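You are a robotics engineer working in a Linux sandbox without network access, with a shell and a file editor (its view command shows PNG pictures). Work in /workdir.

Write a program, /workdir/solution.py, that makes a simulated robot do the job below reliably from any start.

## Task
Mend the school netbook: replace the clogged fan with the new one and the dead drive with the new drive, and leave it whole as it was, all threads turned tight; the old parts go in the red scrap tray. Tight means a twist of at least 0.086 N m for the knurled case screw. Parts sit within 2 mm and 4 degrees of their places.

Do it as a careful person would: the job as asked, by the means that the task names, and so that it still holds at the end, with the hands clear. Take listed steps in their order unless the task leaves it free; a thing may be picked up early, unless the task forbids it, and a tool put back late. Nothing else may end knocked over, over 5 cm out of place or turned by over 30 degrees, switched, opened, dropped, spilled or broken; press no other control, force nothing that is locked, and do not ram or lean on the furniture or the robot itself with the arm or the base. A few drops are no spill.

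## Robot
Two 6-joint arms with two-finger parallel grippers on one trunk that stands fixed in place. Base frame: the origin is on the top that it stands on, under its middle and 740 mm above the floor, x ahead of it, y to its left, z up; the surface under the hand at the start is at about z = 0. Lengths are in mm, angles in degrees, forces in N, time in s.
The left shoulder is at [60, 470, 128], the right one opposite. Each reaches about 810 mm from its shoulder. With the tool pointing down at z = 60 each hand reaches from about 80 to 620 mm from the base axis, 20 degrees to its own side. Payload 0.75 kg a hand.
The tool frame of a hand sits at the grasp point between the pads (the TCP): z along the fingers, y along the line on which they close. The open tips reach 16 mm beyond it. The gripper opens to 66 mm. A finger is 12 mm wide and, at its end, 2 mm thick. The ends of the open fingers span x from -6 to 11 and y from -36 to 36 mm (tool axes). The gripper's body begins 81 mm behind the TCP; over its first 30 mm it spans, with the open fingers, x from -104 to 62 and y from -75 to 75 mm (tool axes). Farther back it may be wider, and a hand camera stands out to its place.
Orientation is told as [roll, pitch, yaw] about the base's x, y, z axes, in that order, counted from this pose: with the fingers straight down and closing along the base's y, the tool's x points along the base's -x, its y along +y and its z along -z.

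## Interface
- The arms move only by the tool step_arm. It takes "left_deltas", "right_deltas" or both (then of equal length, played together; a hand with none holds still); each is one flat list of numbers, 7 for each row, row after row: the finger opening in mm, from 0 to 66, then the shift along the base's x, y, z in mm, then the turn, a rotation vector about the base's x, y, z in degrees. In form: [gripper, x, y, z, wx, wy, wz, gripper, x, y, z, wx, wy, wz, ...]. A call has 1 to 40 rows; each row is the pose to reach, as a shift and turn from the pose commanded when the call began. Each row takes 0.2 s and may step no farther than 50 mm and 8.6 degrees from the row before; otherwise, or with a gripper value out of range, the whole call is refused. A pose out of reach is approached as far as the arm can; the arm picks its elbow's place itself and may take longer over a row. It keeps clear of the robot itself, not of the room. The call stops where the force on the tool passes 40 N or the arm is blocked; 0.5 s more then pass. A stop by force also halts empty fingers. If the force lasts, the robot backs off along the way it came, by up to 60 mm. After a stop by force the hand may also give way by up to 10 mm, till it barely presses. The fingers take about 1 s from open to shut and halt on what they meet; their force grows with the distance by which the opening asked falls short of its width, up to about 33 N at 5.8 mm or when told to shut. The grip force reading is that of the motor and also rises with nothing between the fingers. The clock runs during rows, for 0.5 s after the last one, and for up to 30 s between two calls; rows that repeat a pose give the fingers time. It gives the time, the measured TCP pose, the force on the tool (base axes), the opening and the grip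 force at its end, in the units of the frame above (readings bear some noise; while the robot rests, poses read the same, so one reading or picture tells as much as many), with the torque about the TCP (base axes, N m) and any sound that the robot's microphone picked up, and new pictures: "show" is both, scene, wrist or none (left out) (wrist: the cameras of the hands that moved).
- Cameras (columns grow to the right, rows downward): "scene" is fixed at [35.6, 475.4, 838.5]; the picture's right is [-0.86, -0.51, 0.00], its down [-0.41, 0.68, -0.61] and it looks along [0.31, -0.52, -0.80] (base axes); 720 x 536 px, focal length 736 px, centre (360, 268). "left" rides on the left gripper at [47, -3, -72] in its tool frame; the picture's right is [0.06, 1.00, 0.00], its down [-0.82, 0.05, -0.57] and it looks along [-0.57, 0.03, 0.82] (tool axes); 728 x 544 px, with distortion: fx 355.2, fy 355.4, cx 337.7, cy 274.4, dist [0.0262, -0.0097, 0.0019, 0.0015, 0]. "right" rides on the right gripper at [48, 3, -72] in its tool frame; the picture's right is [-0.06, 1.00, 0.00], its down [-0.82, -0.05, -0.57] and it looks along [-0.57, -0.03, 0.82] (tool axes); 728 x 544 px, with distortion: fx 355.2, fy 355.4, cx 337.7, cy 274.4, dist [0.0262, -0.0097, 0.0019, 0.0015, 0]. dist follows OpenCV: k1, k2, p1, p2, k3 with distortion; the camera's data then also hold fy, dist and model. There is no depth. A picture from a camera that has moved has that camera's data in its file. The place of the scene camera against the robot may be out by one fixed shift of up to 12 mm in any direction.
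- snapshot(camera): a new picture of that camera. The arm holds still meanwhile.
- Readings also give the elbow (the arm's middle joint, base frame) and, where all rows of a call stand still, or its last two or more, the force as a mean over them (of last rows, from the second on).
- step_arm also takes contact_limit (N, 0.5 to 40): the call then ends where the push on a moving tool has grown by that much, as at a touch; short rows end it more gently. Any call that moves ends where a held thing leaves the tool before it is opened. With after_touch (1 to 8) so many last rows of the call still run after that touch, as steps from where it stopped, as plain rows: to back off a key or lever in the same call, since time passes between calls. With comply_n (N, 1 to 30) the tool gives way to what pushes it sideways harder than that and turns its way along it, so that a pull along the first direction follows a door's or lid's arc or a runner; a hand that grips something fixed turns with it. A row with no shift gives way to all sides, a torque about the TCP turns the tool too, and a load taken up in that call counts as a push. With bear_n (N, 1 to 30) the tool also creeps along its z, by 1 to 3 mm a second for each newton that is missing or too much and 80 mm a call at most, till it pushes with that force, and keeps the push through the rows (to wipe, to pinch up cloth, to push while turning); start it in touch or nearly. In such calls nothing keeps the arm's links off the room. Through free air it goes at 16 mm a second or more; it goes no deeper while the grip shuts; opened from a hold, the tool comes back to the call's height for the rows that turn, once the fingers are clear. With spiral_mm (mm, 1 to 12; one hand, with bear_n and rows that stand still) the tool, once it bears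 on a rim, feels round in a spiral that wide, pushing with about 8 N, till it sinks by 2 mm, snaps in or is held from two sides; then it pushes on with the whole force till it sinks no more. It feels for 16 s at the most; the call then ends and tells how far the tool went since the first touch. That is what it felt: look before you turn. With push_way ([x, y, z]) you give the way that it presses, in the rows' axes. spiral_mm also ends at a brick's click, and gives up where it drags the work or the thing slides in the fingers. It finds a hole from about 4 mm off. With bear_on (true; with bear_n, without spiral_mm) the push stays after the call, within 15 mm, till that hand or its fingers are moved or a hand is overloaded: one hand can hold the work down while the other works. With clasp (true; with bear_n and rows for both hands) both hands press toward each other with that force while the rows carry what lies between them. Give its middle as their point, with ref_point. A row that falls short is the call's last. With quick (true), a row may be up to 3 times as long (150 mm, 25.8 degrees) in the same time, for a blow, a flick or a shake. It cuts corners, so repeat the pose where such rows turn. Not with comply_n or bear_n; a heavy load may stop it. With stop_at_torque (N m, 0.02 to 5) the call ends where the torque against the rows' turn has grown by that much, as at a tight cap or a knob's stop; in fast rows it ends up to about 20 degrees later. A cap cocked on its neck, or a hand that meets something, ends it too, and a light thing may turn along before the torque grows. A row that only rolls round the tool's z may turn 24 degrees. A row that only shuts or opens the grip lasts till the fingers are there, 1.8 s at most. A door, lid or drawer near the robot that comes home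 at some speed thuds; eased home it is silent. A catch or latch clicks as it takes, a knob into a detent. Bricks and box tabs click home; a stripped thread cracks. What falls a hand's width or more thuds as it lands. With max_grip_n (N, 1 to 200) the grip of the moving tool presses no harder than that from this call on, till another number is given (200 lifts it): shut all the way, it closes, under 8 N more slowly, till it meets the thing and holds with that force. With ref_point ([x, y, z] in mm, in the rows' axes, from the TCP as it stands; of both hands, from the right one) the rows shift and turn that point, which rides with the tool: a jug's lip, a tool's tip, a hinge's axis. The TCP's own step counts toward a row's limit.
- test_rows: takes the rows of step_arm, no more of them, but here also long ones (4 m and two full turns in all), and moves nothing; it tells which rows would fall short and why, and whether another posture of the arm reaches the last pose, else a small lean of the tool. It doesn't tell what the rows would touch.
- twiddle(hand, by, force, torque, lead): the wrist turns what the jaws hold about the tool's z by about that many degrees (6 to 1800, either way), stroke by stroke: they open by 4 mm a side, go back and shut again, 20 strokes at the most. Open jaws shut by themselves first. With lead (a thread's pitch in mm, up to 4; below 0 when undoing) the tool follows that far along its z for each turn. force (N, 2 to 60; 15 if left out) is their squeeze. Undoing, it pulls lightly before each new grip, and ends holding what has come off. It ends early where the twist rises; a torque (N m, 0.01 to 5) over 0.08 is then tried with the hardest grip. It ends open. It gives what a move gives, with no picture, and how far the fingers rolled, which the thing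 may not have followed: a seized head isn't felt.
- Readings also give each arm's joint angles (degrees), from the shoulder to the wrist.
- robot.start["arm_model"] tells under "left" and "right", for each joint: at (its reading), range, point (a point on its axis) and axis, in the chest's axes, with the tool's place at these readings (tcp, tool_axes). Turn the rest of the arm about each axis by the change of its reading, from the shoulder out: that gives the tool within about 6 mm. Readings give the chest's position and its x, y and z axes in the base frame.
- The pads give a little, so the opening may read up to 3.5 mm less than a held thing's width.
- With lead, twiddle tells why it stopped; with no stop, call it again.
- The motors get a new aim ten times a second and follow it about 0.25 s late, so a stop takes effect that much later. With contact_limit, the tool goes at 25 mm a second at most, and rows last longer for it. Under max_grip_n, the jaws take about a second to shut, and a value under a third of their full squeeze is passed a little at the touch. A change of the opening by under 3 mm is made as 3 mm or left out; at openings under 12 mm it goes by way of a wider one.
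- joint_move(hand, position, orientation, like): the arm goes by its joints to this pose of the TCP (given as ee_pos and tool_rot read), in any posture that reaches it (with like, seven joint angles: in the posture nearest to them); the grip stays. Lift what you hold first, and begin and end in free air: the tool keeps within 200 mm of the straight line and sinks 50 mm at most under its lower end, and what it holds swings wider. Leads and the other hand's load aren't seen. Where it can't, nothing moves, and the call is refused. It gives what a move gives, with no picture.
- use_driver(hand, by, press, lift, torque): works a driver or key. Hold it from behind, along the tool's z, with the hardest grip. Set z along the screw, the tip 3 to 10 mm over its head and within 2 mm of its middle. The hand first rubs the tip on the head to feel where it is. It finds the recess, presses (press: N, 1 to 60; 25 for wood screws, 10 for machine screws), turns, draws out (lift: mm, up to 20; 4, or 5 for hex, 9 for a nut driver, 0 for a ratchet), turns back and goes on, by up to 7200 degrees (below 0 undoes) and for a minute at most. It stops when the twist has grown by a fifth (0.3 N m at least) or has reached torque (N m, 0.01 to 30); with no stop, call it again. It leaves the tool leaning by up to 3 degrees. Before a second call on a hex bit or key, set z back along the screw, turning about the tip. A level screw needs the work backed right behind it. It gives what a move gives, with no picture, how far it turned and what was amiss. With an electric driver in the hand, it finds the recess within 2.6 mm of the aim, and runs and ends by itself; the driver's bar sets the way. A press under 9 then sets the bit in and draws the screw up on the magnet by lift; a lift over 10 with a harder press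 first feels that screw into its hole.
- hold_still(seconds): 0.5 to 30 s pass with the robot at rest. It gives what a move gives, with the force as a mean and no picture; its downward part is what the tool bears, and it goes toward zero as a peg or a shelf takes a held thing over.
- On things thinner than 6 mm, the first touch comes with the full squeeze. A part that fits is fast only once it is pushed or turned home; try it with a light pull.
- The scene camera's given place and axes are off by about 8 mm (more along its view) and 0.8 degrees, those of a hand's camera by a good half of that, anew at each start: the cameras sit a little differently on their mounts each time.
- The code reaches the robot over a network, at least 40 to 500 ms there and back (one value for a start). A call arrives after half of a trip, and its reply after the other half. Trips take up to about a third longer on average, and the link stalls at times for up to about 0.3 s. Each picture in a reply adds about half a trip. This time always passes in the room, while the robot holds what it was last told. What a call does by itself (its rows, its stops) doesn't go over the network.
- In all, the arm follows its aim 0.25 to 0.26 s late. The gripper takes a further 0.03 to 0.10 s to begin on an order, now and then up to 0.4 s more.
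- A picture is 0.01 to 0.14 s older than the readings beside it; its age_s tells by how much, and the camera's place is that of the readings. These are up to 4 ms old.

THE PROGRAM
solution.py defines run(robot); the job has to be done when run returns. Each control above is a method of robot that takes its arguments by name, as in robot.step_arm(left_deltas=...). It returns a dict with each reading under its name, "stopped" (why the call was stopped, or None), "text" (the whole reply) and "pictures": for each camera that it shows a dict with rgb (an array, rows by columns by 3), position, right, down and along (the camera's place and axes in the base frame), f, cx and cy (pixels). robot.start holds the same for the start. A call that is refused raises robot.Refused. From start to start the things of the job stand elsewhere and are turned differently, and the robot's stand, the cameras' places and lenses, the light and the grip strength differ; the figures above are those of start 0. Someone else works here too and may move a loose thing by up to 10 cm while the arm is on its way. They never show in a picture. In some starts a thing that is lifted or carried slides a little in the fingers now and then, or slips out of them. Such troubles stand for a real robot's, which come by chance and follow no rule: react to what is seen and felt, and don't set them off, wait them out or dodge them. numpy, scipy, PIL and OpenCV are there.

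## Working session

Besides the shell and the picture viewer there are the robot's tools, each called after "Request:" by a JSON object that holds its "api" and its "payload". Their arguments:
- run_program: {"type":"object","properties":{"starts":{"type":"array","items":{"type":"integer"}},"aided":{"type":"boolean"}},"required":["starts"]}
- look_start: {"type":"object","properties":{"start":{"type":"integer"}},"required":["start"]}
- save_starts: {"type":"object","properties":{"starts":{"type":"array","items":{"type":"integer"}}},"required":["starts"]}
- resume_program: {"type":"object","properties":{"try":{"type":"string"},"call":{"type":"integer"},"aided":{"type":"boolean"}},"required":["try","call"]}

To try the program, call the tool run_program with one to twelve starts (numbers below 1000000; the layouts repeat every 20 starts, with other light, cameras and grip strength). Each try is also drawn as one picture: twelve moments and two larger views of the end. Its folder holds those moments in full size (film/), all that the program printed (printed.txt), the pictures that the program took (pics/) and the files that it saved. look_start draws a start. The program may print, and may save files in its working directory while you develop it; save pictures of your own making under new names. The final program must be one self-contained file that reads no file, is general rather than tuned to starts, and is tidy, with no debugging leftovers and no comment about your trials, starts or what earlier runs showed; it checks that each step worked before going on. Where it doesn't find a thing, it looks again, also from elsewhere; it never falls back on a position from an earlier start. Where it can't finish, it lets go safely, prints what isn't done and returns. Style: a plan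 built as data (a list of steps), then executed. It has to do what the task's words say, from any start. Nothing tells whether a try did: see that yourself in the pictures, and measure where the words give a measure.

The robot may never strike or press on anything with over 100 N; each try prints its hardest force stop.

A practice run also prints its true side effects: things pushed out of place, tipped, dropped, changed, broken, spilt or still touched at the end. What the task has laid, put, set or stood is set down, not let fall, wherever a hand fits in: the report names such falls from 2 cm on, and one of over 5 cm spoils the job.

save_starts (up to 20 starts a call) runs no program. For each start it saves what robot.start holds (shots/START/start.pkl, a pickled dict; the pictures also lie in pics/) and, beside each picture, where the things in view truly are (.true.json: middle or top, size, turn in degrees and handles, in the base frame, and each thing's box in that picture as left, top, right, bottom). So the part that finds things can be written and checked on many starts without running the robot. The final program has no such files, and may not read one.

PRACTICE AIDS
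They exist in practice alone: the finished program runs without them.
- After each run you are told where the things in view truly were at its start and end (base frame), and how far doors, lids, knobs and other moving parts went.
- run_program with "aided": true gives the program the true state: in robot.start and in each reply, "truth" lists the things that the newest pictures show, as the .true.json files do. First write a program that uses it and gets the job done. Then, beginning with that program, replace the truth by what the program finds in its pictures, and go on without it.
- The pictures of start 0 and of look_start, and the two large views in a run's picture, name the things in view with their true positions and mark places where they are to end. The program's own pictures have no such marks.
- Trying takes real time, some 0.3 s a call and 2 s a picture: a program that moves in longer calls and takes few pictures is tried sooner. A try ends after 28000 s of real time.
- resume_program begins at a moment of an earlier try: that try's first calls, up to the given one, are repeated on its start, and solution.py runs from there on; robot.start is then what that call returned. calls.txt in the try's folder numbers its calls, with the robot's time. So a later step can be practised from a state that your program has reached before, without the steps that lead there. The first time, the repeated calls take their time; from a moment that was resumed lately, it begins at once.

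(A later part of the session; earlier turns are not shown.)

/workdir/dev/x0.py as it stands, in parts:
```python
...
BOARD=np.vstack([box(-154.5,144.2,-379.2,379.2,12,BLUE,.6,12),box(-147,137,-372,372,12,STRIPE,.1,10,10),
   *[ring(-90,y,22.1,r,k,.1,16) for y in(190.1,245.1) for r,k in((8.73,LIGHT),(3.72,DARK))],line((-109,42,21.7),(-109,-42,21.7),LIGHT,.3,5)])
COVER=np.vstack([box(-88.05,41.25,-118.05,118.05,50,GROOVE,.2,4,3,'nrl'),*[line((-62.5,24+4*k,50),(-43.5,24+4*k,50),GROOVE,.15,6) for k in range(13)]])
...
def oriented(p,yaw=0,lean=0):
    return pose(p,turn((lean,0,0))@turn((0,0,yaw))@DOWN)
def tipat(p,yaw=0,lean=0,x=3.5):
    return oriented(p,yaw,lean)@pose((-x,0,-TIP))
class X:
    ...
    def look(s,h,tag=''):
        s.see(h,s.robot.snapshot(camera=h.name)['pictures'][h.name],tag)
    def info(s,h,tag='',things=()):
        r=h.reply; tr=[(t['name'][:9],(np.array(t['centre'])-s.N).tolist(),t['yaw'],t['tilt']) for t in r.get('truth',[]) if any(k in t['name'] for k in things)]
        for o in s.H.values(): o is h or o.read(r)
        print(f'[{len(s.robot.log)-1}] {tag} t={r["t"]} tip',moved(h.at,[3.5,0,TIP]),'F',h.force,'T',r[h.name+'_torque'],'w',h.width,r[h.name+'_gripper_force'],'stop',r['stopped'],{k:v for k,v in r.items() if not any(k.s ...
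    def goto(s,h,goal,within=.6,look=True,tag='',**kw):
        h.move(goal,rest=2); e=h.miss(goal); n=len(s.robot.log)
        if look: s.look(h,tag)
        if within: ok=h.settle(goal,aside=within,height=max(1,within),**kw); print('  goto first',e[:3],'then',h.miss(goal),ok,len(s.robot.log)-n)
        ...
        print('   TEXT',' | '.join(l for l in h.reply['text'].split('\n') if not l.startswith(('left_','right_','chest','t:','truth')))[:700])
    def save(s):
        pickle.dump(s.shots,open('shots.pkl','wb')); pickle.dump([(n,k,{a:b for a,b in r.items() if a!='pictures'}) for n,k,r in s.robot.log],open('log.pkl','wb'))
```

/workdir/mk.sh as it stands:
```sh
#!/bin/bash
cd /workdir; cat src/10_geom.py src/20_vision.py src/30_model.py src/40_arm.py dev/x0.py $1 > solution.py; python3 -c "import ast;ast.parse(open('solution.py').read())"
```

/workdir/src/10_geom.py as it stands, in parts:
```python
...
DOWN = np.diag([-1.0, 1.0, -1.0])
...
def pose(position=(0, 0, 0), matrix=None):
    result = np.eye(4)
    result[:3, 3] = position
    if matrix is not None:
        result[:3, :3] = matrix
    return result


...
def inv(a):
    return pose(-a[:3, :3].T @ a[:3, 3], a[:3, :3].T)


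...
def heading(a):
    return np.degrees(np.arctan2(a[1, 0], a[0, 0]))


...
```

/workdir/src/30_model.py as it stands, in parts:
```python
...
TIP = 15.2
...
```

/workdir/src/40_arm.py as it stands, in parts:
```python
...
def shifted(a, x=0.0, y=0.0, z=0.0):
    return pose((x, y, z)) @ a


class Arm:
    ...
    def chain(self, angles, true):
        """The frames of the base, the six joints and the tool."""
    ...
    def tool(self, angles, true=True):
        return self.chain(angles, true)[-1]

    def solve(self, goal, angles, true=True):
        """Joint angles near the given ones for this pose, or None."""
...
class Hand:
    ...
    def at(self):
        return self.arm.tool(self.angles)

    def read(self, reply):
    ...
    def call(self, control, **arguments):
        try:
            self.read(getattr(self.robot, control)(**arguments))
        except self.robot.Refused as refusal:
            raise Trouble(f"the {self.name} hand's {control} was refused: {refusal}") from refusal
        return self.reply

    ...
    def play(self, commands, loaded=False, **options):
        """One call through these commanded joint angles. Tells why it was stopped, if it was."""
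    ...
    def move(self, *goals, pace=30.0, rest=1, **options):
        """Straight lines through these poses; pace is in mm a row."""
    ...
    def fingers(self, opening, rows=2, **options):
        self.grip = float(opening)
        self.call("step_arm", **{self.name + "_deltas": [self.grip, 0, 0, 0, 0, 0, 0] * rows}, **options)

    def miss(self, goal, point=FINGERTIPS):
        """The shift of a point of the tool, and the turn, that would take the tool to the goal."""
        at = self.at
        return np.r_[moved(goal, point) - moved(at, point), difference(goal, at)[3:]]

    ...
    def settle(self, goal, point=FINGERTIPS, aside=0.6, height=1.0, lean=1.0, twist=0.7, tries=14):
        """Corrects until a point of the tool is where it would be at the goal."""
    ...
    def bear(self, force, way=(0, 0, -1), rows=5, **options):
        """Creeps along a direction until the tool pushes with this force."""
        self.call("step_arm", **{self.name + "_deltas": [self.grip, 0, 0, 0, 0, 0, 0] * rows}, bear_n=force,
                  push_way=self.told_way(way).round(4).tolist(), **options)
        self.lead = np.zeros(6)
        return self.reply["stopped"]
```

```bash
cd /workdir && cut -c1-260 runs/007_start3/printed.txt | head -70
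```

```text
fingers 0.8813559322033898
  see#0  left share 0.98/159 corr [ 4.96  7.56  1.32  2.74  0.53 -0.85] tip [ -5.58 153.63 216.04]
fingers 0.8559322033898306
  see#1  right share 0.99/145 corr [ 1.88  6.88 -1.04 -0.84 -4.42  5.78] tip [   0.57 -181.76  215.29]
  see#2  right share 0.93/187 corr [ 0.26  0.13 -0.19  0.03  0.01 -0.05] tip [ -44.08 -110.16  162.69]
  see#3  right share 1.00/174 corr [ 0.25 -0.01 -0.11 -0.02 -0.16  0.  ] tip [ 16.85 -95.48 132.98]
  see#4  left share 0.94/231 corr [ 0.01 -0.86 -0.43  0.01  0.12 -0.24] tip [-32.49 175.62 144.2 ]
  see#5  right share 0.98/141 corr [ 0.05 -0.19 -0.1  -0.03 -0.05  0.06] tip [61.   -6.68 86.69]
  goto first [1.05 1.48 6.7 ] then [-0.15 -0.5   0.85  0.4  -0.11 -0.03] True 3
  see#6  right share 1.00/121 corr [-0.14  0.16 -0.3  -0.02 -0.    0.04] tip [62.5  -3.8  68.13]
  goto first [-0.64 -1.04 -1.93] then [-0.16  0.68 -0.69  0.15 -0.08 -0.16] True 11
[25] down t=34.7 tip [62.4  -5.21 55.96] F [0.3 1.3 3.2] T [-0.08, 0.07, -0.02] w 65.9 0.1 stop None 
  see#7 at battery right share 0.95/110 corr [-0.39 -0.17 -0.18 -0.06 -0.05  0.06] tip [62.04 -5.6  52.37]
  see#8  left share 1.00/134 corr [ 0.07 -0.05 -0.06  0.02  0.02 -0.02] tip [ 10.47 116.58  97.76]
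  see#9  left share 1.00/96 corr [-0.37 -0.07 -0.1   0.01  0.04 -0.04] tip [11.44 76.89 58.96]
  goto first [ 3.17 -1.95  3.94] then [ 0.46  1.18  0.08  0.18  0.37 -0.13] True 2
[34] above t=45.1 tip [14.54 73.82 62.92] F [-7.2  8.   0.1] T [0.02, 0.17, 0.02] w 0.0 22.5 stop None 
   TEXT left joints allow a turn about the tool's z of: [290.0, -50.0]
[36] bear t=49.1 tip [20.04 66.1  53.23] F [-5.9 10.4 28.9] T [0.23, 0.43, -0.21] w 0.0 22.6 stop None  ('school ne', [0.0, 0.0, 33.0], -90.0, 0) ('netbook l', [265.0, -25.0, 133.0], -90.0, 0)
   TEXT left joints allow a turn about the tool's z of: [290.0, -60.0]
[37] shut t=50.7 tip [62.6  -5.77 52.3 ] F [2.4 0.5 3.8] T [-0.12, 0.0, -0.09] w 53.7 32.9 stop None  ('long-life', [62.0, 0.0, 47.0], -90.0, 0)
[38] lift 3 t=51.8 tip [62.72 -5.86 52.31] F [-3.1 -2.3 -4.5] T [0.29, -0.37, -0.24] w 53.7 32.8 stop None  ('long-life', [62.0, 0.0, 47.0], -90.0, 0) ('school ne', [0.0, 0.0, 33.0], -90.0, 0)
    L [20.69 64.88 52.82] [-9.3 13.  32. ]
[39] lift 6 t=53.0 tip [62.72 -6.08 52.37] F [-3.8 -2.1 -8.2] T [0.33, -0.37, -0.25] w 53.7 32.6 stop None  ('long-life', [62.0, -1.0, 47.0], -90.0, 0) ('school ne', [0.0, 0.0, 33.0], -90.0, 0)
    L [20.83 64.68 52.82] [-8.7 12.3 30.7]
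[40] lift 9 t=54.2 tip [62.75 -6.2  53.15] F [-2.5 -1.  -9.8] T [0.35, -0.4, -0.19] w 53.7 32.8 stop None  ('long-life', [62.0, -1.0, 48.0], -90.0, 1) ('school ne', [0.0, -1.0, 33.0], -90.0, 0)
    L [20.8  64.53 52.84] [-8.9 14.  30.7]
[41] lift 12 t=55.4 tip [62.74 -6.41 53.12] F [ -0.1   0.6 -10.4] T [0.37, -0.36, -0.01] w 53.7 32.6 stop None  ('long-life', [62.0, -1.0, 48.0], -90.0, 1) ('school ne', [0.0, -1.0, 33.0], -90.0, 0)
    L [20.91 64.34 52.84] [-8.9 13.8 30.9]
[42] lift 15 t=56.6 tip [62.77 -6.72 53.61] F [ -0.9   0.1 -11.5] T [0.42, -0.39, 0.03] w 53.7 33.6 stop None  ('long-life', [62.0, -1.0, 49.0], -90.0, 1) ('school ne', [0.0, -1.0, 33.0], -90.0, 0)
    L [20.91 64.38 52.96] [-9.  13.  31.4]
[43] lift 18 t=57.7 tip [62.79 -7.16 55.44] F [ -0.8  -0.9 -13.5] T [0.4, -0.38, 0.06] w 53.7 33.1 stop None  ('long-life', [63.0, -1.0, 50.0], -90.0, 1) ('school ne', [0.0, -1.0, 33.0], -90.0, 0)
    L [20.91 64.28 52.96] [-9.8 15.2 31.4]
[44] lift 21 t=58.9 tip [62.81 -7.47 56.71] F [  0.6   1.7 -11.5] T [0.39, -0.32, 0.02] w 53.7 33.0 stop None  ('long-life', [63.0, -2.0, 52.0], -90.0, 2) ('school ne', [0.0, -1.0, 33.0], -90.0, 0)
    L [21.01 64.28 52.96] [-9.4 14.2 30.5]
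[45] lift 24 t=60.1 tip [62.91 -7.48 58.37] F [  3.    3.5 -11.8] T [0.37, -0.33, 0.06] w 53.7 32.7 stop None  ('long-life', [63.0, -2.0, 53.0], -90.0, 2) ('school ne', [0.0, -1.0, 33.0], -90.0, 0)
    L [21.01 64.28 52.96] [-10.1  14.5  32.1]
[46] lift 27 t=61.2 tip [62.92 -7.69 59.15] F [  7.6   6.5 -12.3] T [0.43, -0.34, 0.23] w 53.7 33.2 stop None  ('long-life', [63.0, -2.0, 54.0], -90.0, 3) ('school ne', [0.0, -1.0, 33.0], -90.0, 0)
    L [21.01 64.18 52.96] [-9.8 14.4 31.4]
[47] lift 30 t=62.5 tip [62.84 -8.11 61.7 ] F [  5.2   5.1 -15.1] T [0.35, -0.39, 0.14] w 53.7 33.3 stop None  ('long-life', [62.0, -2.0, 57.0], -90.0, 3) ('school ne', [0.0, -1.0, 33.0], -90.0, 0)
    L [21.11 64.18 52.96] [-10.   14.2  31.7]
[48] lift 33 t=63.6 tip [63.02 -8.23 65.49] F [  5.9   5.1 -11.8] T [0.33, -0.33, 0.33] w 53.7 32.7 stop None {'heard': 'pop'} ('long-life', [63.0, -2.0, 60.0], -90.0, 3) ('school ne', [0.0, -1.0, 33.0], -90.0, 0)
    L [21.11 64.18 52.96] [-9.  13.1 30.4]
[49] lift 36 t=64.8 tip [62.72 -8.75 66.94] F [  5.4   4.5 -11.7] T [0.34, -0.3, 0.25] w 53.7 32.8 stop None  ('long-life', [62.0, -3.0, 62.0], -90.0, 4) ('school ne', [0.0, -1.0, 33.0], -90.0, 0)
    L [21.22 64.18 52.96] [-9.1 14.8 30.6]
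[50] lift 39 t=66.0 tip [62.84 -9.07 69.5 ] F [  4.5   3.6 -10.3] T [0.34, -0.28, 0.31] w 53.7 32.7 stop None  ('long-life', [62.0, -3.0, 65.0], -90.0, 4) ('school ne', [0.0, -1.0, 33.0], -90.0, 0)
    L [21.22 64.08 52.86] [-9.  13.6 30.9]
   TEXT right joints allow a turn about the tool's z of: [40.0, -310.0]
  see#10 lifted right share 1.00/33 corr [ 0.35  0.21 -0.06  0.   -0.04  0.03] tip [63.19 -8.86 69.44]
  see#11 holding left share 0.79/53 corr [-0.05  0.71 -0.04  0.01 -0.   -0.01] tip [21.17 64.79 52.83]
[54] off t=69.5 tip [  9.54 203.24  91.88] F [ 7.7 -6.7 -0.5] T [-0.03, -0.07, 0.14] w 0.0 22.6 stop None  ('school ne', [0.0, -1.0, 33.0], -90.0, 0) ('netbook l', [265.0, -25.0, 133.0], -90.0, 0)
  see#12 high right share 1.00/38 corr [ 0.09  0.19  0.09 -0.01 -0.    0.03] tip [60.11 -7.96 78.29]
  see#13  right share 1.00/3 corr [ 0.  0.  0. -0.  0. -0.] tip [ -89.19 -257.51  110.23]
  see#14  right share 0.96/24 corr [-1.05  0.65 -0.26  0.03  0.04  0.02] tip [ -91.96 -261.81   43.52]
  goto first [ 1.5   1.7  -3.47] then [-1.34 -0.21 -0.1   0.1  -0.21 -0.27] True 4
[64] down t=82.3 tip [ -83.59 -258.81   36.77] F [0.9 1.1 3.6] T [-0.31, 0.24, -0.04] w 53.7 32.2 stop None  ('long-life', [-84.0, -253.0, 31.0], -91.0, 3)
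   TEXT right joints allow a turn about the tool's z of: [70.0, -270.0]
[65] open t=83.6 tip [ -81.9  -258.86   36.77] F [1.4 0.4 0.4] T [0.05, 0.12, 0.0] w 65.6 0.1 stop None  ('long-life', [-84.0, -252.0, 27.0], -91.0, 0)
  see#15 parked right share 1.00/54 corr [-0.09  0.04  0.   -0.01 -0.01 -0.03] tip [ -91.76 -259.83   68.45]
  see#16  right share 0.98/93 corr [-0.13  0.07 -0.02  0.02 -0.06 -0.04] tip [ -95.43 -249.7    94.82]
  see#17  right share 1.00/92 corr [-0.05 -0.15  0.26  0.02 -0.01  0.03] tip [ -40.32 -146.8   101.16]
  see#18  right share 1.00/47 corr [-0.08  0.34 -0.07  0.02  0.01 -0.02] tip [ 48.4  -64.64 107.94]
  see#19  right share 1.00/78 corr [ 0.06  0.11 -0.24  0.   -0.02  0.03] tip [ 63.57 -31.32 105.63]
  see#20  right share 0.82/217 corr [-0.04  0.3  -0.09 -0.07  0.03  0.03] tip [ 60.58 -57.66  92.35]
  see#21  right share 1.00/81 corr [ 0.3  -0.06  0.    0.01  0.05  0.02] tip [ -74.84 -104.07   64.8 ]
  goto first [3.63 1.01 1.7 ] then [-0.23  0.48 -0.01  0.01 -0.15  0.14] True 4
  see#22  right share 0.97/74 corr [ 0.18 -0.12 -0.02  0.01  0.05  0.02] tip [ -69.79 -100.77   53.88]
  goto first [-1.54 -2.35 -1.4 ] then [ 0.23 -0.01  0.62  0.27 -0.35 -0.2 ] True 4
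[90] twiddle t=239.8 tip [ -68.73 -104.36   51.36] F [-0.8 -1.4  1. ] T [-0.07, -0.01, 0.0] w 65.6 0.0 stop None {'fingers rolled': -180.0, 'strokes': 6} ('knurled c', [-67.0, 103.0, 52.0], -90.0, 0) ('knurled c', [-69.0, -103.0, 52.0], 74.0, 0)
   TEXT fingers rolled: -180.0 | strokes: 6
```

View /workdir/runs/007_start3/film.png

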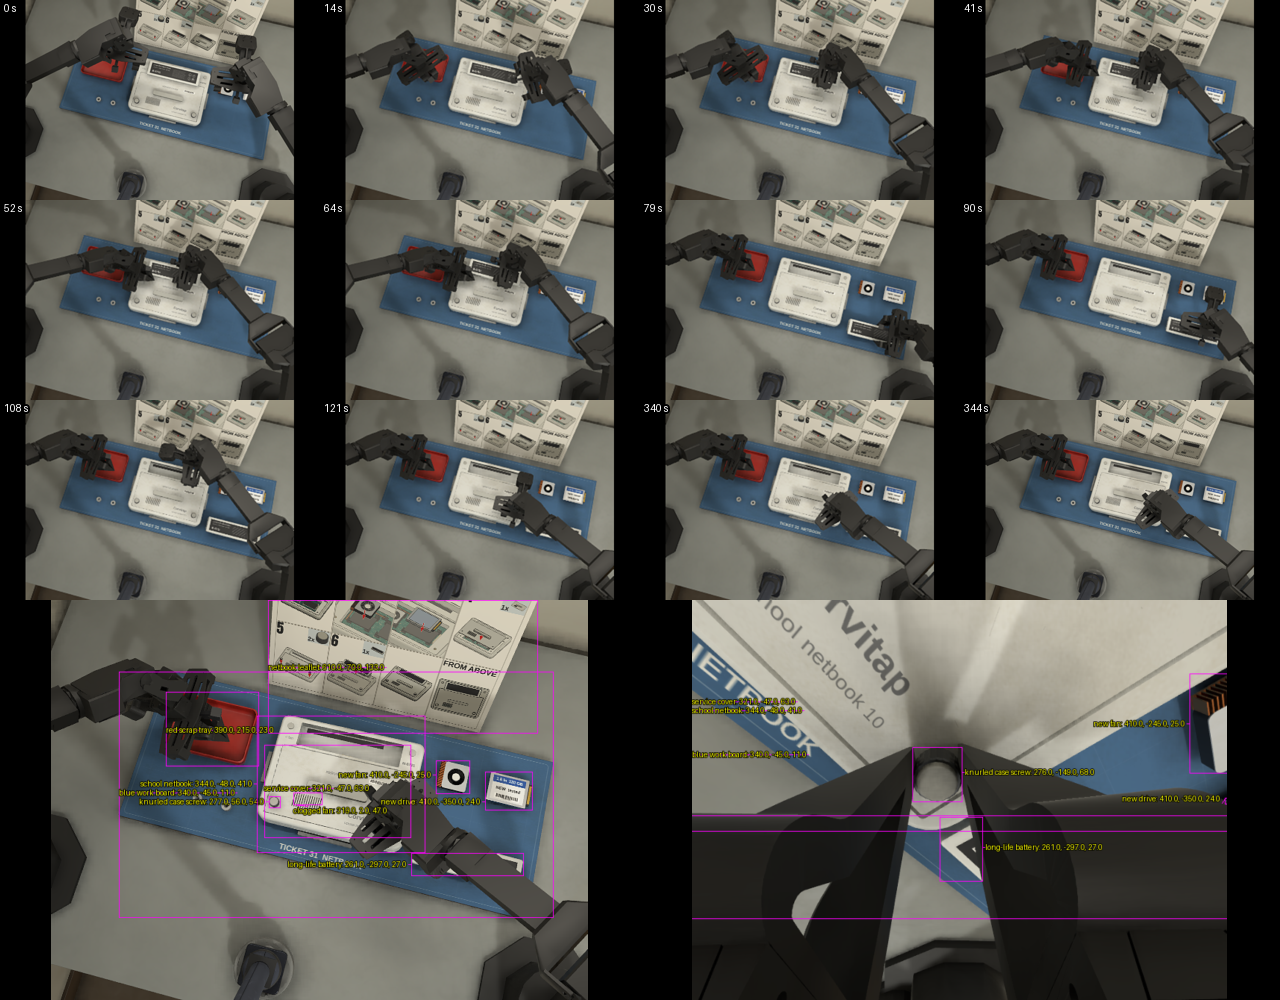

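```bash
cd /workdir
python3 - <<'E'
s=open('dev/x0.py').read()
s=s.replace("    def save(s):",'''    def roll(s,h,by,rise=0,step=20,**kw):
        n=int(np.ceil(abs(by)/step)); z=h.arm.tool(h.angles+h.lead,False)[:3,2]
        rows=[[h.grip,*(-z*rise*k/n),*(z*by*k/n)] for k in list(range(1,n+1))+[n]]
        h.call('step_arm',**{h.name+'_deltas':np.ravel(rows).round(4).tolist()},**kw)
    def drag(s,h,g,dz,until,things=(),n=20):
        for k in range(n):
            goal=shifted(g,z=h.at[2,3]-g[2,3]+dz); e=h.arm.solve(goal,h.angles)-h.angles
            h.play([h.angles+h.lead+e]*2,loaded=True); s.info(h,f'drag {h.miss(g)[3:]}',things)
            if until() or h.reply['stopped']: break
    def save(s):''')
open('dev/x0.py','w').write(s)
E
cat > dev/x5.py <<'E'
def battery_out(x,L,R):
    L.move(oriented((-60,300,200)))
    x.goto(R,oriented((-40,-110,180),0),0); x.goto(R,oriented((20,-100,150),-60,10),0)
    x.goto(L,oriented((-30,180,160),45,-15),0); L.fingers(0)
    g=tipat((62,0,53.5),-90,6)
    x.goto(R,shifted(g,z=40),1.5); x.goto(R,shifted(g,z=13),.6)
    R.move(g,pace=3); R.settle(g); x.look(R,'at battery')
    hd=tipat((18,98,51),90,-25)
    x.goto(L,shifted(hd,y=40,z=50),0); x.goto(L,shifted(hd,z=10),1.5)
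    L.move(shifted(hd,z=2),pace=3); x.info(L,'above')
    L.bear(18,rows=8,bear_on=True); x.info(L,'bear',['school'])
    R.fingers(0); x.info(R,'shut',['battery'])
    R.held=(inv(R.at),[30,95,-100,100,30,64]); x.model=[BOARD,COVER]; x.occ=x.occ[:1]
    g=R.at
    x.drag(R,g,3,lambda:R.at[2,3]-g[2,3]>20,['battery','school'])
    R.move(shifted(g,z=26)); x.look(R,'high')
    L.move(shifted(hd,z=20),shifted(hd,y=120,z=80)); x.info(L,'off',['school'])
    p=shifted(g,-152,-255,-20)
    x.goto(R,shifted(p,z=46),0,False); x.goto(R,shifted(p,z=8),1.5)
    R.move(shifted(p,z=-3),pace=2); x.info(R,'down',['battery'])
    R.fingers(66); R.held=None; x.info(R,'open',['battery']); R.move(shifted(p,z=40)); x.look(R,'parked')
def atroll(h,p,q6):
    g=tipat(p,0,0,0); q=h.arm.solve(g,np.r_[h.angles[:5],h.arm.zero[5]]); q[5]=q6; y=heading(h.arm.tool(q)@pose(matrix=DOWN))
    return tipat(p,y,0,0)
def run(robot):
    x=X(robot); L,R=x.H['left'],x.H['right']
    try:
        battery_out(x,L,R)
        for h in(R,L):
            y=103*h.side; sg=np.sign(h.arm.chain(h.angles,True)[6][:3,2]@h.at[:3,2]); print('sign',sg)
            h.move(oriented((-68,y,130),0)); h.fingers(34); x.look(h,'over')
            x.roll(h,sg*(150*sg-h.angles[5])); print(h.angles)
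            g=atroll(h,(-68,y,53),150*sg)
            x.goto(h,shifted(g,z=13),.7,lean=.5); x.goto(h,g,.5,lean=.5)
            for k in range(6):
                h.fingers(0); x.info(h,'shut',['screw'])
                if k==0:
                    for b in(2,2,2,4,5,5,10,30): x.roll(h,-b); x.info(h,f'roll {h.angles[5]:.1f}')
                    x.roll(h,-240)
                else: x.roll(h,-300)
                x.info(h,f'rolled {h.angles[5]:.1f}',['screw','school']); x.look(h,'rolled')
                h.fingers(30); x.roll(h,300); x.look(h,'back'); h.settle(shifted(g,z=k*.7+.7),(0,0,TIP),lean=.5,aside=.5); x.info(h,'open',['screw'])
            h.move(shifted(g,z=30),pace=5); x.look(h,'up'); h.move(oriented((-68,y*1.3,140),0)); x.look(h,'away'); h.move(oriented((-60,y*2.8,170),0))
        L.fingers(36); g=tipat((-23.5,0,53),90,-10)
        x.goto(L,shifted(g,y=60,z=70),0); x.goto(L,shifted(g,z=14),.7); x.goto(L,g,.7); L.fingers(0); x.info(L,'shut',['cover']); g=L.at
        x.drag(L,g,2.5,lambda:L.at[2,3]-g[2,3]>15,['cover','school','screw'],10)
        x.model=[BOARD]; x.look(L,'lifted'); x.robot.snapshot(camera='scene')
    finally:
        x.save()
E
./mk.sh dev/x5.py
```

```text
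(no output)
```

Request:
{"api": "run_program", "payload": {"starts": [3], "aided": true}}

```text
start 3: the program ran to its end; ended at 505 s after 371 calls; force stops 0; side effects: none; picture: runs/008_start3/film.png
truly, at the start (base frame, mm): new fan middle [410.0, -245.0, 25.0], turned -90.0 degrees; new drive middle [410.0, -350.0, 24.0], turned -90.0 degrees; service cover middle [321.0, -45.0, 54.0], turned -90.0 degrees; knurled case screw middle [277.0, 58.0, 52.0], turned -90.0 degrees; knurled case screw middle [277.0, -148.0, 52.0], turned -90.0 degrees; long-life battery middle [407.0, -45.0, 47.0], turned -90.0 degrees; clogged fan middle [320.0, 5.0, 41.0], turned -90.0 degrees; scrap tray top [390.0, 215.0, 16.0], turned -90.0 degrees; red scrap tray middle [390.0, 215.0, 23.0], turned -90.0 degrees; school netbook middle [345.0, -45.0, 33.0], turned -90.0 degrees; blue work board middle [340.0, -45.0, 11.0], turned -90.0 degrees; netbook leaflet middle [610.0, -70.0, 133.0], turned -90.0 degrees
truly, at the end (base frame, mm): new fan middle [410.0, -245.0, 25.0], turned -90.0 degrees; new drive middle [410.0, -350.0, 24.0], turned -90.0 degrees; service cover middle [320.0, -45.0, 54.0], turned -90.0 degrees; knurled case screw middle [276.0, -147.0, 55.0], turned -77.0 degrees; long-life battery middle [253.0, -301.0, 27.0], turned -90.0 degrees; clogged fan middle [320.0, 6.0, 41.0], turned -90.0 degrees; scrap tray top [390.0, 215.0, 16.0], turned -90.0 degrees; school netbook middle [344.0, -45.0, 33.0], turned -90.0 degrees; blue work board middle [340.0, -45.0, 11.0], turned -90.0 degrees; red scrap tray middle [390.0, 215.0, 23.0], turned -90.0 degrees; netbook leaflet middle [610.0, -70.0, 133.0], turned -90.0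 degrees
 [-0.4  1.2 -1.5] T [0.12, 0.08, -0.02] w 0.0 24.1 stop None  ('service c', [-25.0, 0.0, 54.0], -90.0, 0) ('knurled c', [-68.0, 104.0, 55.0], -80.0, 0) ('knurled c', [-69.0, -102.0, 55.0], -77.0, 0) ('school ne', [-1.0, 0.0, 33.0], -90.0, 0)
[363] drag [-0.05 -0.13  0.1 ] t=497.0 tip [-67.81  50.54  81.3 ] F [-1.4  1.5 -4.1] T [0.05, -0.1, 0.04] w 0.0 24.0 stop None  ('service c', [-25.0, 0.0, 54.0], -90.0, 0) ('knurled c', [-68.0, 104.0, 55.0], -80.0, 0) ('knurled c', [-69.0, -102.0, 55.0], -77.0, 0) ('school ne', [-1.0, 0.0, 33.0], -90.0, 0)
[364] drag [-0.23 -0.22  0.09] t=498.2 tip [-68.12  51.21  82.01] F [-0.7 -0.4 -3.4] T [0.06, 0.09, 0.07] w 0.0 24.3 stop None  ('service c', [-25.0, 0.0, 54.0], -90.0, 0) ('knurled c', [-68.0, 104.0, 55.0], -80.0, 0) ('knurled c', [-69.0, -102.0, 55.0], -77.0, 0) ('school ne', [-1.0, 0.0, 33.0], -90.0, 0)
[365] drag [-0.23 -0.22  0.09] t=499.4 tip [-66.83  51.32  83.9 ] F [-2.5  2.1 -5.5] T [-0.13, -0.06, 0.1] w 0.0 23.5 stop None  ('service c', [-25.0, 0.0, 54.0], -90.0, 0) ('knurled c', [-68.0, 104.0, 55.0], -80.0, 0) ('knurled c', [-69.0, -102.0, 55.0], -77.0, 0) ('school ne', [-1.0, 0.0, 33.0], -90.0, 0)
[366] drag [0.09 0.27 0.15] t=500.6 tip [-65.39  50.63  86.31] F [ 2.5 -6.3 -2.9] T [0.1, 0.14, 0.06] w 0.0 23.7 stop None  ('service c', [-25.0, 0.0, 54.0], -90.0, 0) ('knurled c', [-68.0, 104.0, 55.0], -80.0, 0) ('knurled c', [-69.0, -102.0, 55.0], -77.0, 0) ('school ne', [-1.0, 0.0, 33.0], -90.0, 0)
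[367] drag [0.18 0.31 0.04] t=501.7 tip [-65.35  51.03  88.4 ] F [ 1.2 -5.  -3.2] T [-0.12, 0.0, -0.13] w 0.0 24.5 stop None  ('service c', [-25.0, 0.0, 54.0], -90.0, 0) ('knurled c', [-68.0, 104.0, 55.0], -80.0, 0) ('knurled c', [-69.0, -102.0, 55.0], -77.0, 0) ('school ne', [-1.0, 0.0, 33.0], -90.0, 0)
[368] drag [-0.45 -0.21 -0.16] t=502.9 tip [-67.04  53.18  91.42] F [-1.3  2.1 -4.6] T [-0.09, -0.11, -0.11] w 0.0 24.2 stop None  ('service c', [-25.0, 0.0, 54.0], -90.0, 0) ('knurled c', [-68.0, 104.0, 55.0], -80.0, 0) ('knurled c', [-69.0, -102.0, 55.0], -77.0, 0) ('school ne', [-1.0, 0.0, 33.0], -90.0, 0)
[369] drag [ 0.4   0.09 -0.04] t=504.1 tip [-65.9   49.83  93.26] F [ 1.1 -5.3 -2.3] T [0.12, 0.0, 0.06] w 0.0 24.6 stop None  ('service c', [-25.0, 0.0, 54.0], -90.0, 0) ('knurled c', [-68.0, 104.0, 55.0], -80.0, 0) ('knurled c', [-69.0, -102.0, 55.0], -77.0, 0) ('school ne', [-1.0, 0.0, 33.0], -90.0, 0)
  see#50 lifted left share 0.96/47 corr [-0.19  0.01  0.06 -0.01  0.02 -0.01] tip [-66.1   49.84  93.33]
```

```bash
cd /workdir && grep -v "see#" runs/008_start3/printed.txt | sed -e 's/stop None//; s/knurled c/s/g; s/school ne/nb/; s/long-life/bat/; s/\.0,/,/g; s/\.0\]/]/g' | cut -c1-215 | sed -n '3,82p'; grep -c see# runs/008_start3/printed.txt; grep "see#" runs/008_start3/printed.txt | tail -8
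```

```text
  goto first [0.68 1.24 6.53] then [-0.35  0.7   1.42  0.36 -0.13 -0.06] True 4
  goto first [-1.02  0.85 -5.4 ] then [-0.02  0.53 -0.28  0.13  0.01  0.19] True 8
  goto first [ 1.39 -0.58  1.06] then [ 0.22  0.03  0.03 -0.01  0.29 -0.56] True 2
[31] above t=42.2 tip [18.27 96.99 54.34] F [-0.7 -0.9  2.8] T [-0.01, -0.1, 0.11] w 0.0 22.9  
[32] bear t=44.6 tip [20.57 93.35 52.69] F [-4.2  6.6 19.1] T [0.23, 0.31, -0.15] w 0.0 22.7   ('nb', [0, 0, 33], -90, 0)
[33] shut t=46.5 tip [62.59 -1.1  51.34] F [-5.7 -5.6  0.9] T [0.23, -0.16, 0.03] w 53.7 33.0   ('bat', [62, 0, 47], -90, 0)
[34] drag [-0.  0.  0.] t=47.7 tip [62.69 -1.09 51.34] F [-7.3 -9.3 -4.1] T [0.4, -0.29, 0.03] w 53.7 32.7   ('bat', [62, 0, 47], -90, 0) ('nb', [0, 0, 33], -90, 0)
[35] drag [ 0.08 -0.11  0.11] t=48.9 tip [62.68 -1.21 51.41] F [-4.3 -4.3 -5.4] T [0.43, -0.32, 0.01] w 53.7 32.5   ('bat', [62, 0, 47], -90, 0) ('nb', [0, 0, 33], -90, 0)
[36] drag [ 0.18 -0.21  0.01] t=50.1 tip [62.65 -1.33 51.37] F [-5.4 -5.9 -8.5] T [0.42, -0.24, -0.23] w 53.7 32.9   ('bat', [62, -1, 47], -90, 0) ('nb', [0, 0, 33], -90, 0)
[37] drag [ 0.38 -0.23  0.03] t=51.2 tip [62.67 -1.77 51.65] F [ -7.4  -6.1 -12.2] T [0.48, -0.3, -0.15] w 53.7 33.7   ('bat', [62, -1, 48], -90, 0) ('nb', [0, -1, 33], -90, 0)
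[38] drag [ 0.38 -0.23  0.03] t=52.4 tip [62.67 -1.86 51.75] F [ -4.4  -5.  -11.5] T [0.44, -0.22, -0.14] w 53.7 33.2   ('bat', [62, -1, 48], -90, 0) ('nb', [0, -1, 33], -90, 0)
[39] drag [ 0.37 -0.23  0.03] t=53.6 tip [62.67 -1.86 51.75] F [ 9.1 10.1 -7.8] T [-0.06, 0.08, -0.18] w 53.7 32.6   ('bat', [62, -1, 48], -90, 0) ('nb', [0, -1, 33], -90, 0)
[40] drag [ 0.37 -0.23  0.03] t=54.8 tip [62.67 -1.85 51.65] F [13.9 15.1 -5.2] T [-0.29, 0.11, -0.17] w 53.7 33.0   ('bat', [62, -1, 48], -90, 0) ('nb', [0, -1, 33], -90, 0)
[41] drag [ 0.37 -0.23  0.03] t=55.9 tip [62.67 -1.85 51.76] F [  4.9   4.6 -10.5] T [0.18, -0.12, -0.12] w 53.7 32.8   ('bat', [62, -1, 48], -90, 0) ('nb', [0, -1, 33], -90, 0)
[42] drag [ 0.28 -0.22  0.02] t=57.1 tip [62.67 -1.93 51.87] F [13.8 15.1 -9.3] T [-0.13, 0.05, -0.12] w 53.7 32.9   ('bat', [62, -1, 48], -90, 0) ('nb', [0, -1, 33], -90, 0)
[43] drag [ 0.27 -0.22  0.02] t=58.3 tip [62.67 -1.92 52.07] F [  9.2  10.1 -13. ] T [0.17, -0.16, -0.11] w 53.7 32.7   ('bat', [62, -1, 48], -90, 0) ('nb', [0, -1, 33], -90, 0)
[44] drag [ 0.08 -0.11  0.01] t=59.5 tip [62.39 -2.07 52.42] F [ 17.6  16.8 -10.3] T [-0.23, 0.06, -0.08] w 53.7 32.9   ('bat', [62, -1, 49], -90, 0) ('nb', [0, -1, 33], -90, 0)
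[45] drag [ 0.08 -0.11  0.01] t=60.7 tip [62.39 -2.07 52.72] F [  8.3   6.9 -15.2] T [0.1, -0.22, -0.08] w 53.7 32.8   ('bat', [62, -1, 49], -90, 0) ('nb', [0, -1, 33], -90, 0)
[46] drag [-0.49  0.25  0.1 ] t=62.1 tip [61.93 -1.97 66.57] F [ 0.9 -1.1 -8.3] T [0.01, -0.11, 0.01] w 53.7 33.0  {'heard': 'pop'} ('bat', [62, -1, 63], -90, 1) ('nb', [0, -1, 33], -90, 0)
[47] drag [-0.59  0.06 -0.43] t=63.2 tip [58.82  1.75 74.5 ] F [-2.9 -4.7 -8.1] T [0.04, 0, 0.06] w 53.7 33.0   ('bat', [59, 2, 70], -90, 1) ('nb', [0, -1, 33], -90, 0)
[50] off t=67.0 tip [ 14.11 221.6  110.25] F [ 7.5 -6.6 -0.2] T [-0.1, 0.04, 0.16] w 0.0 22.6   ('nb', [0, -1, 33], -90, 0)
  goto first [ 0.69  0.47 -4.59] then [ 1.32  0.64  0.31 -0.3   0.27 -0.06] True 2
[55] down t=75.8 tip [ -91.98 -256.64   31.03] F [-3.3 -4.3 17.7] T [-0.28, 0.5, 0.07] w 53.7 32.5   ('bat', [-92, -256, 27], -90, 0)
[56] open t=77.2 tip [ -90.59 -255.07   28.22] F [ 1.5 -0.4  4.2] T [0.05, 0.08, 0.06] w 65.6 0.0   ('bat', [-92, -256, 27], -90, 0)
sign 1.0
[ 53.31   9.83  96.98   3.44  78.24 150.04]
  goto first [ 0.54 -0.29  5.69] then [ 0.2  -0.03 -0.31  0.05  0.2   0.01] True 4
  goto first [-0.01  0.57 -0.37] then [-0.27 -0.51  0.42 -0.01 -0.52 -0.07] True 13
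[82] shut t=110.1 tip [-68.18 -99.22  52.54] F [-1.3 -0.9  0.9] T [0.04, 0.08, -0.02] w 16.5 33.3   ('s', [-68, 102, 52], -90, 0) ('s', [-68, -104, 52], -90, 0)
[83] roll 147.5 t=111.3 tip [-68.3  -99.24  52.52] F [-2.1 -1.5  1.7] T [-0.1, -0.03, -0.13] w 16.5 33.0  
[84] roll 145.6 t=112.5 tip [-68.4  -99.24  52.52] F [-2.4 -0.7  1.9] T [-0.07, -0.12, -0.13] w 16.5 33.0  
[85] roll 143.5 t=113.6 tip [-68.45 -99.18  52.58] F [-5.1 -5.5  0.7] T [0.12, -0.08, -0.18] w 16.5 33.5  
[86] roll 139.3 t=114.8 tip [-68.81 -99.24  52.55] F [-4.5 -4.5  0.3] T [-0.01, -0.23, -0.19] w 16.5 33.3  
[87] roll 134.4 t=116.0 tip [-69.09 -99.3   52.54] F [-5.7 -3.9 -1. ] T [0.11, -0.06, -0.2] w 16.5 33.1  
[88] roll 128.7 t=117.2 tip [-69.37 -99.43  52.59] F [-3.3 -2.8 -0.3] T [0.16, -0.25, -0.1] w 16.5 33.3  
[89] roll 118.7 t=118.4 tip [-70.01 -99.69  52.59] F [-2.1 -2.9  0.1] T [-0.05, -0.09, -0.1] w 16.5 32.7  
[90] roll 87.8 t=119.8 tip [ -71.28 -100.97   52.95] F [-4.3 -4.5  0.8] T [-0.03, -0.22, -0.11] w 16.5 32.7  
[91] rolled -150.6 t=123.2 tip [ -64.83 -101.29   52.79] F [1.2 3.9 4.1] T [-0.03, 0.3, -0.16] w 16.5 32.7   ('s', [-68, 102, 52], -90, 0) ('s', [-68, -104, 52], -148, 0) ('nb', [0, -1, 33], -90, 0)
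[99] open t=134.1 tip [-68.17 -99.19  53.41] F [-4.1 -7.3 -0.4] T [0.13, 0, -0.1] w 30.5 0.1   ('s', [-68, 102, 52], -90, 0) ('s', [-68, -104, 52], -148, 0)
[100] shut t=135.5 tip [-68.08 -98.76  53.52] F [-3.8 -6.5  1.1] T [0.1, -0.04, -0.02] w 16.5 33.1   ('s', [-68, 102, 52], -90, 0) ('s', [-68, -104, 52], -148, 0)
[101] rolled -148.8 t=139.4 tip [ -64.26 -100.95   53.18] F [2.3 1.1 6.5] T [-0.17, 0.18, -0.05] w 16.5 33.4   ('s', [-68, 102, 52], -90, 0) ('s', [-68, -104, 53], 154, 0) ('nb', [0, -1, 33], -90, 0)
[114] open t=156.2 tip [-67.51 -99.66  53.94] F [-2.  -4.2  0.9] T [-0.1, -0.01, 0.01] w 29.4 0.0   ('s', [-68, 102, 52], -90, 0) ('s', [-68, -104, 53], 154, 0)
[115] shut t=157.6 tip [-68.08 -99.42  54.06] F [-4.2 -6.5 -0.9] T [0.08, -0.29, -0.1] w 16.5 33.0   ('s', [-68, 102, 52], -90, 0) ('s', [-68, -104, 53], 155, 0)
[116] rolled -149.1 t=161.6 tip [ -64.96 -101.2    54.23] F [2.2 3.  5.1] T [-0.09, 0.15, -0.11] w 16.5 32.8   ('s', [-68, 102, 52], -90, 0) ('s', [-68, -104, 54], 100, 0) ('nb', [0, -1, 33], -90, 0)
[132] open t=182.2 tip [-68.66 -99.66  54.03] F [-4.3 -5.1 -0.3] T [0.08, 0.03, -0.15] w 30.2 0.0   ('s', [-68, 102, 52], -90, 0) ('s', [-68, -104, 54], 100, 0)
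[133] shut t=183.7 tip [-67.83 -99.22  54.17] F [-1.2 -2.1  1.4] T [-0.08, 0.04, -0.06] w 16.2 32.7   ('s', [-68, 102, 52], -90, 0) ('s', [-68, -104, 54], 99, 0)
[134] rolled -148.3 t=187.7 tip [ -64.62 -101.21   54.25] F [2.2 0.3 5.7] T [0.02, 0.2, -0.13] w 16.5 32.3   ('s', [-68, 103, 52], -90, 0) ('s', [-68, -103, 54], 43, 0) ('nb', [0, -1, 33], -90, 0)
[149] open t=206.9 tip [-67.82 -98.86  55.8 ] F [-2.6 -3.4 -1.2] T [0.01, -0.1, -0.07] w 30.5 0.0   ('s', [-68, 103, 52], -90, 0) ('s', [-68, -103, 54], 43, 0)
[150] shut t=208.4 tip [-68.25 -98.8   55.95] F [-4.2 -5.6 -0.4] T [0.01, -0.09, -0.1] w 16.2 32.4   ('s', [-68, 103, 52], -90, 0) ('s', [-69, -103, 54], 43, 0)
[151] rolled -148.5 t=212.4 tip [ -65.09 -100.9    56.12] F [2.6 3.5 6.3] T [-0.23, 0.12, -0.09] w 16.2 33.4   ('s', [-68, 103, 52], -90, 0) ('s', [-69, -103, 55], -17, 0) ('nb', [0, -1, 33], -90, 0)
[168] open t=234.1 tip [-67.54 -99.48  56.32] F [-1.3 -3.7  0.9] T [-0.11, 0, 0.11] w 30.2 0.0   ('s', [-68, 103, 52], -90, 0) ('s', [-69, -103, 55], -17, 0)
[169] shut t=235.7 tip [-68.08 -98.21  56.43] F [0.6 0.  1.2] T [-0.05, 0.08, 0.1] w 16.2 32.9   ('s', [-68, 103, 52], -90, 0) ('s', [-68, -103, 55], -17, 0)
[170] rolled -147.4 t=239.7 tip [ -64.11 -100.77   56.62] F [3.1 3.4 5.5] T [-0.03, 0.17, -0.18] w 16.2 33.2   ('s', [-68, 103, 52], -90, 0) ('s', [-68, -103, 55], -77, 0) ('nb', [0, -1, 33], -90, 0)
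[180] open t=253.0 tip [-68.33 -99.23  56.25] F [-6.3 -6.6 -1.8] T [0.04, -0.09, 0.1] w 30.2 0.1   ('s', [-68, 103, 52], -90, 0) ('s', [-68, -103, 55], -77, 0)
sign -1.0
[  62.53   23.11   78.89    1.46   77.46 -149.91]
  goto first [ 1.68 -1.27  7.3 ] then [-0.09 -0.24 -0.08 -0.02  0.07 -0.06] True 7
  goto first [ 0.41 -1.37  0.55] then [-0.17  0.18  0.97 -0.15 -0.33 -0.11] True 12
[211] shut t=297.1 tip [-65.54 102.13  51.84] F [ 1.6 -3.9  3.9] T [0.23, 0.01, 0.04] w 16.5 32.5   ('s', [-68, 103, 52], -90, 0) ('s', [-68, -103, 55], -77, 0)
[212] roll -148.6 t=298.3 tip [-65.52 102.2   51.8 ] F [ 2.9 -3.6  4.8] T [0.16, -0.01, -0.18] w 16.5 32.8  
[213] roll -146.5 t=299.5 tip [-65.46 102.34  51.79] F [ 2.1 -4.1  3.9] T [0.25, 0.03, -0.18] w 16.5 33.2  
[214] roll -144.6 t=300.6 tip [-65.4  102.42  51.86] F [ 2.4 -3.8  3.7] T [0.18, -0.03, -0.21] w 16.5 33.2  
[215] roll -140.4 t=301.9 tip [-65.39 102.57  51.85] F [-2.6  4.4  1. ] T [-0.32, -0.09, -0.15] w 16.5 32.8  
[216] roll -135.4 t=303.1 tip [-65.34 102.77  51.83] F [-1.8  4.1  0.8] T [-0.2, -0.1, -0.11] w 16.5 33.3  
[217] roll -130.4 t=304.2 tip [-65.35 103.08  51.82] F [-2.3  4.  -0.2] T [-0.34, -0.03, -0.15] w 16.5 33.2  
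[218] roll -120.1 t=305.4 tip [-65.26 103.54  51.84] F [-1.2  3.1 -0.3] T [-0.3, 0.02, -0.15] w 16.5 33.0  
[219] roll -89.6 t=306.8 tip [-65.61 104.54  52.06] F [-1.4  0.8  1.2] T [-0.12, -0.06, -0.1] w 16.5 33.0  
[220] rolled 149.4 t=310.2 tip [-67.96 101.08  52.14] F [ 2.5 -4.6  5.6] T [0.27, -0.29, -0.16] w 16.5 32.6   ('s', [-68, 103, 52], -148, 0) ('s', [-69, -103, 55], -77, 0) ('nb', [0, 0, 33], -90, 0)
[236] open t=330.7 tip [-65.14 100.61  53.34] F [ 2.8 -4.6 -2.9] T [0.08, -0.04, -0.14] w 30.5 0.1   ('s', [-68, 103, 52], -147, 0) ('s', [-69, -103, 55], -77, 0)
[237] shut t=332.1 tip [-64.72 101.54  53.34] F [ 1.4 -1.5  0.1] T [0.01, 0.02, -0.11] w 16.5 32.9   ('s', [-68, 103, 52], -147, 0) ('s', [-69, -103, 55], -77, 0)
[238] rolled 148.1 t=336.1 tip [-68.91  99.27  54.56] F [ 4.3 -7.1 -1.2] T [0.23, -0.05, -0.16] w 16.5 33.0   ('s', [-69, 103, 53], 156, 0) ('s', [-69, -103, 55], -77, 0) ('nb', [-1, 0, 33], -90, 0)
[252] open t=354.3 tip [-64.74 100.9   54.8 ] F [ 3.5 -5.1 -0.6] T [-0.12, -0.02, -0.08] w 30.5 0.1   ('s', [-69, 103, 53], 157, 0) ('s', [-69, -103, 55], -77, 0)
[253] shut t=355.7 tip [-65.6  101.65  54.7 ] F [-2.1  0.2  0.5] T [0.03, -0.19, -0.02] w 16.2 32.9   ('s', [-69, 103, 53], 156, 0) ('s', [-69, -103, 55], -77, 0)
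[254] rolled 148.4 t=359.7 tip [-68.49 100.53  55.64] F [ 3.9 -8.4  2.8] T [0.29, -0.04, -0.17] w 16.2 33.0   ('s', [-68, 104, 54], 98, 0) ('s', [-69, -102, 55], -77, 0) ('nb', [-1, 1, 33], -90, 0)
[270] open t=380.1 tip [-65.19 100.76  55.84] F [-0.1 -0.5 -3.7] T [-0.11, -0.02, -0.02] w 30.2 0.0   ('s', [-68, 104, 54], 98, 0) ('s', [-69, -102, 55], -77, 0)
[271] shut t=381.7 tip [-64.6  102.    55.95] F [0.1 0.3 0.1] T [-0.07, -0.05, -0.09] w 16.2 33.0   ('s', [-68, 104, 54], 98, 0) ('s', [-69, -102, 55], -77, 0)
[272] rolled 147.9 t=385.7 tip [-68.47  99.8   57.08] F [  5.4 -10.3  -1.8] T [0.22, 0.02, -0.17] w 16.2 33.1   ('s', [-68, 104, 54], 40, 0) ('s', [-69, -102, 55], -77, 0) ('nb', [-1, 1, 33], -90, 0)
[289] open t=407.2 tip [-64.81 101.33  55.9 ] F [ 5.2 -8.7 -0.7] T [0.14, 0.05, 0.12] w 30.2 0.0   ('s', [-68, 104, 54], 40, 0) ('s', [-69, -102, 55], -77, 0)
[290] shut t=408.8 tip [-64.1  101.48  55.87] F [ 3.8 -8.4  0.1] T [0.18, -0.02, 0.05] w 16.2 33.4   ('s', [-68, 104, 54], 40, 0) ('s', [-69, -102, 55], -77, 0)
[291] rolled 148.3 t=412.8 tip [-68.74  99.8   56.46] F [ 5.  -8.2  0.3] T [0.11, 0.18, -0.08] w 16.2 32.7   ('s', [-68, 104, 55], -21, 0) ('s', [-69, -102, 55], -77, 0) ('nb', [-1, 1, 33], -90, 0)
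51
  see#43 rolled left share 0.84/116 corr [-0.36 -0.1  -0.17 -0.03  0.02  0.03] tip [-68.69  99.82  56.83]
  see#44 back left share 0.94/93 corr [ 0.43 -0.51  0.31  0.01  0.02  0.04] tip [-61.94 101.09  51.17]
  see#45 up left share 0.93/112 corr [ 0.11 -0.41  0.29  0.03  0.06  0.07] tip [-64.24  99.59  80.61]
  see#46 away left share 0.84/148 corr [-0.16  0.02  0.47 -0.06  0.03 -0.13] tip [-66.73 104.1   90.39]
  see#47  left share 0.87/169 corr [-0.18 -0.07 -0.13  0.   -0.    0.08] tip [-66.04 105.9   91.44]
  see#48  left share 0.86/175 corr [ 0.02 -0.06  0.06  0.01 -0.    0.01] tip [-66.94 104.41  92.28]
  see#49  left share 0.96/227 corr [ 0.12 -0.37  0.18  0.01  0.02  0.03] tip [-66.76  69.81  86.88]
  see#50 lifted left share 0.96/47 corr [-0.19  0.01  0.06 -0.01  0.02 -0.01] tip [-66.1   49.84  93.33]
```

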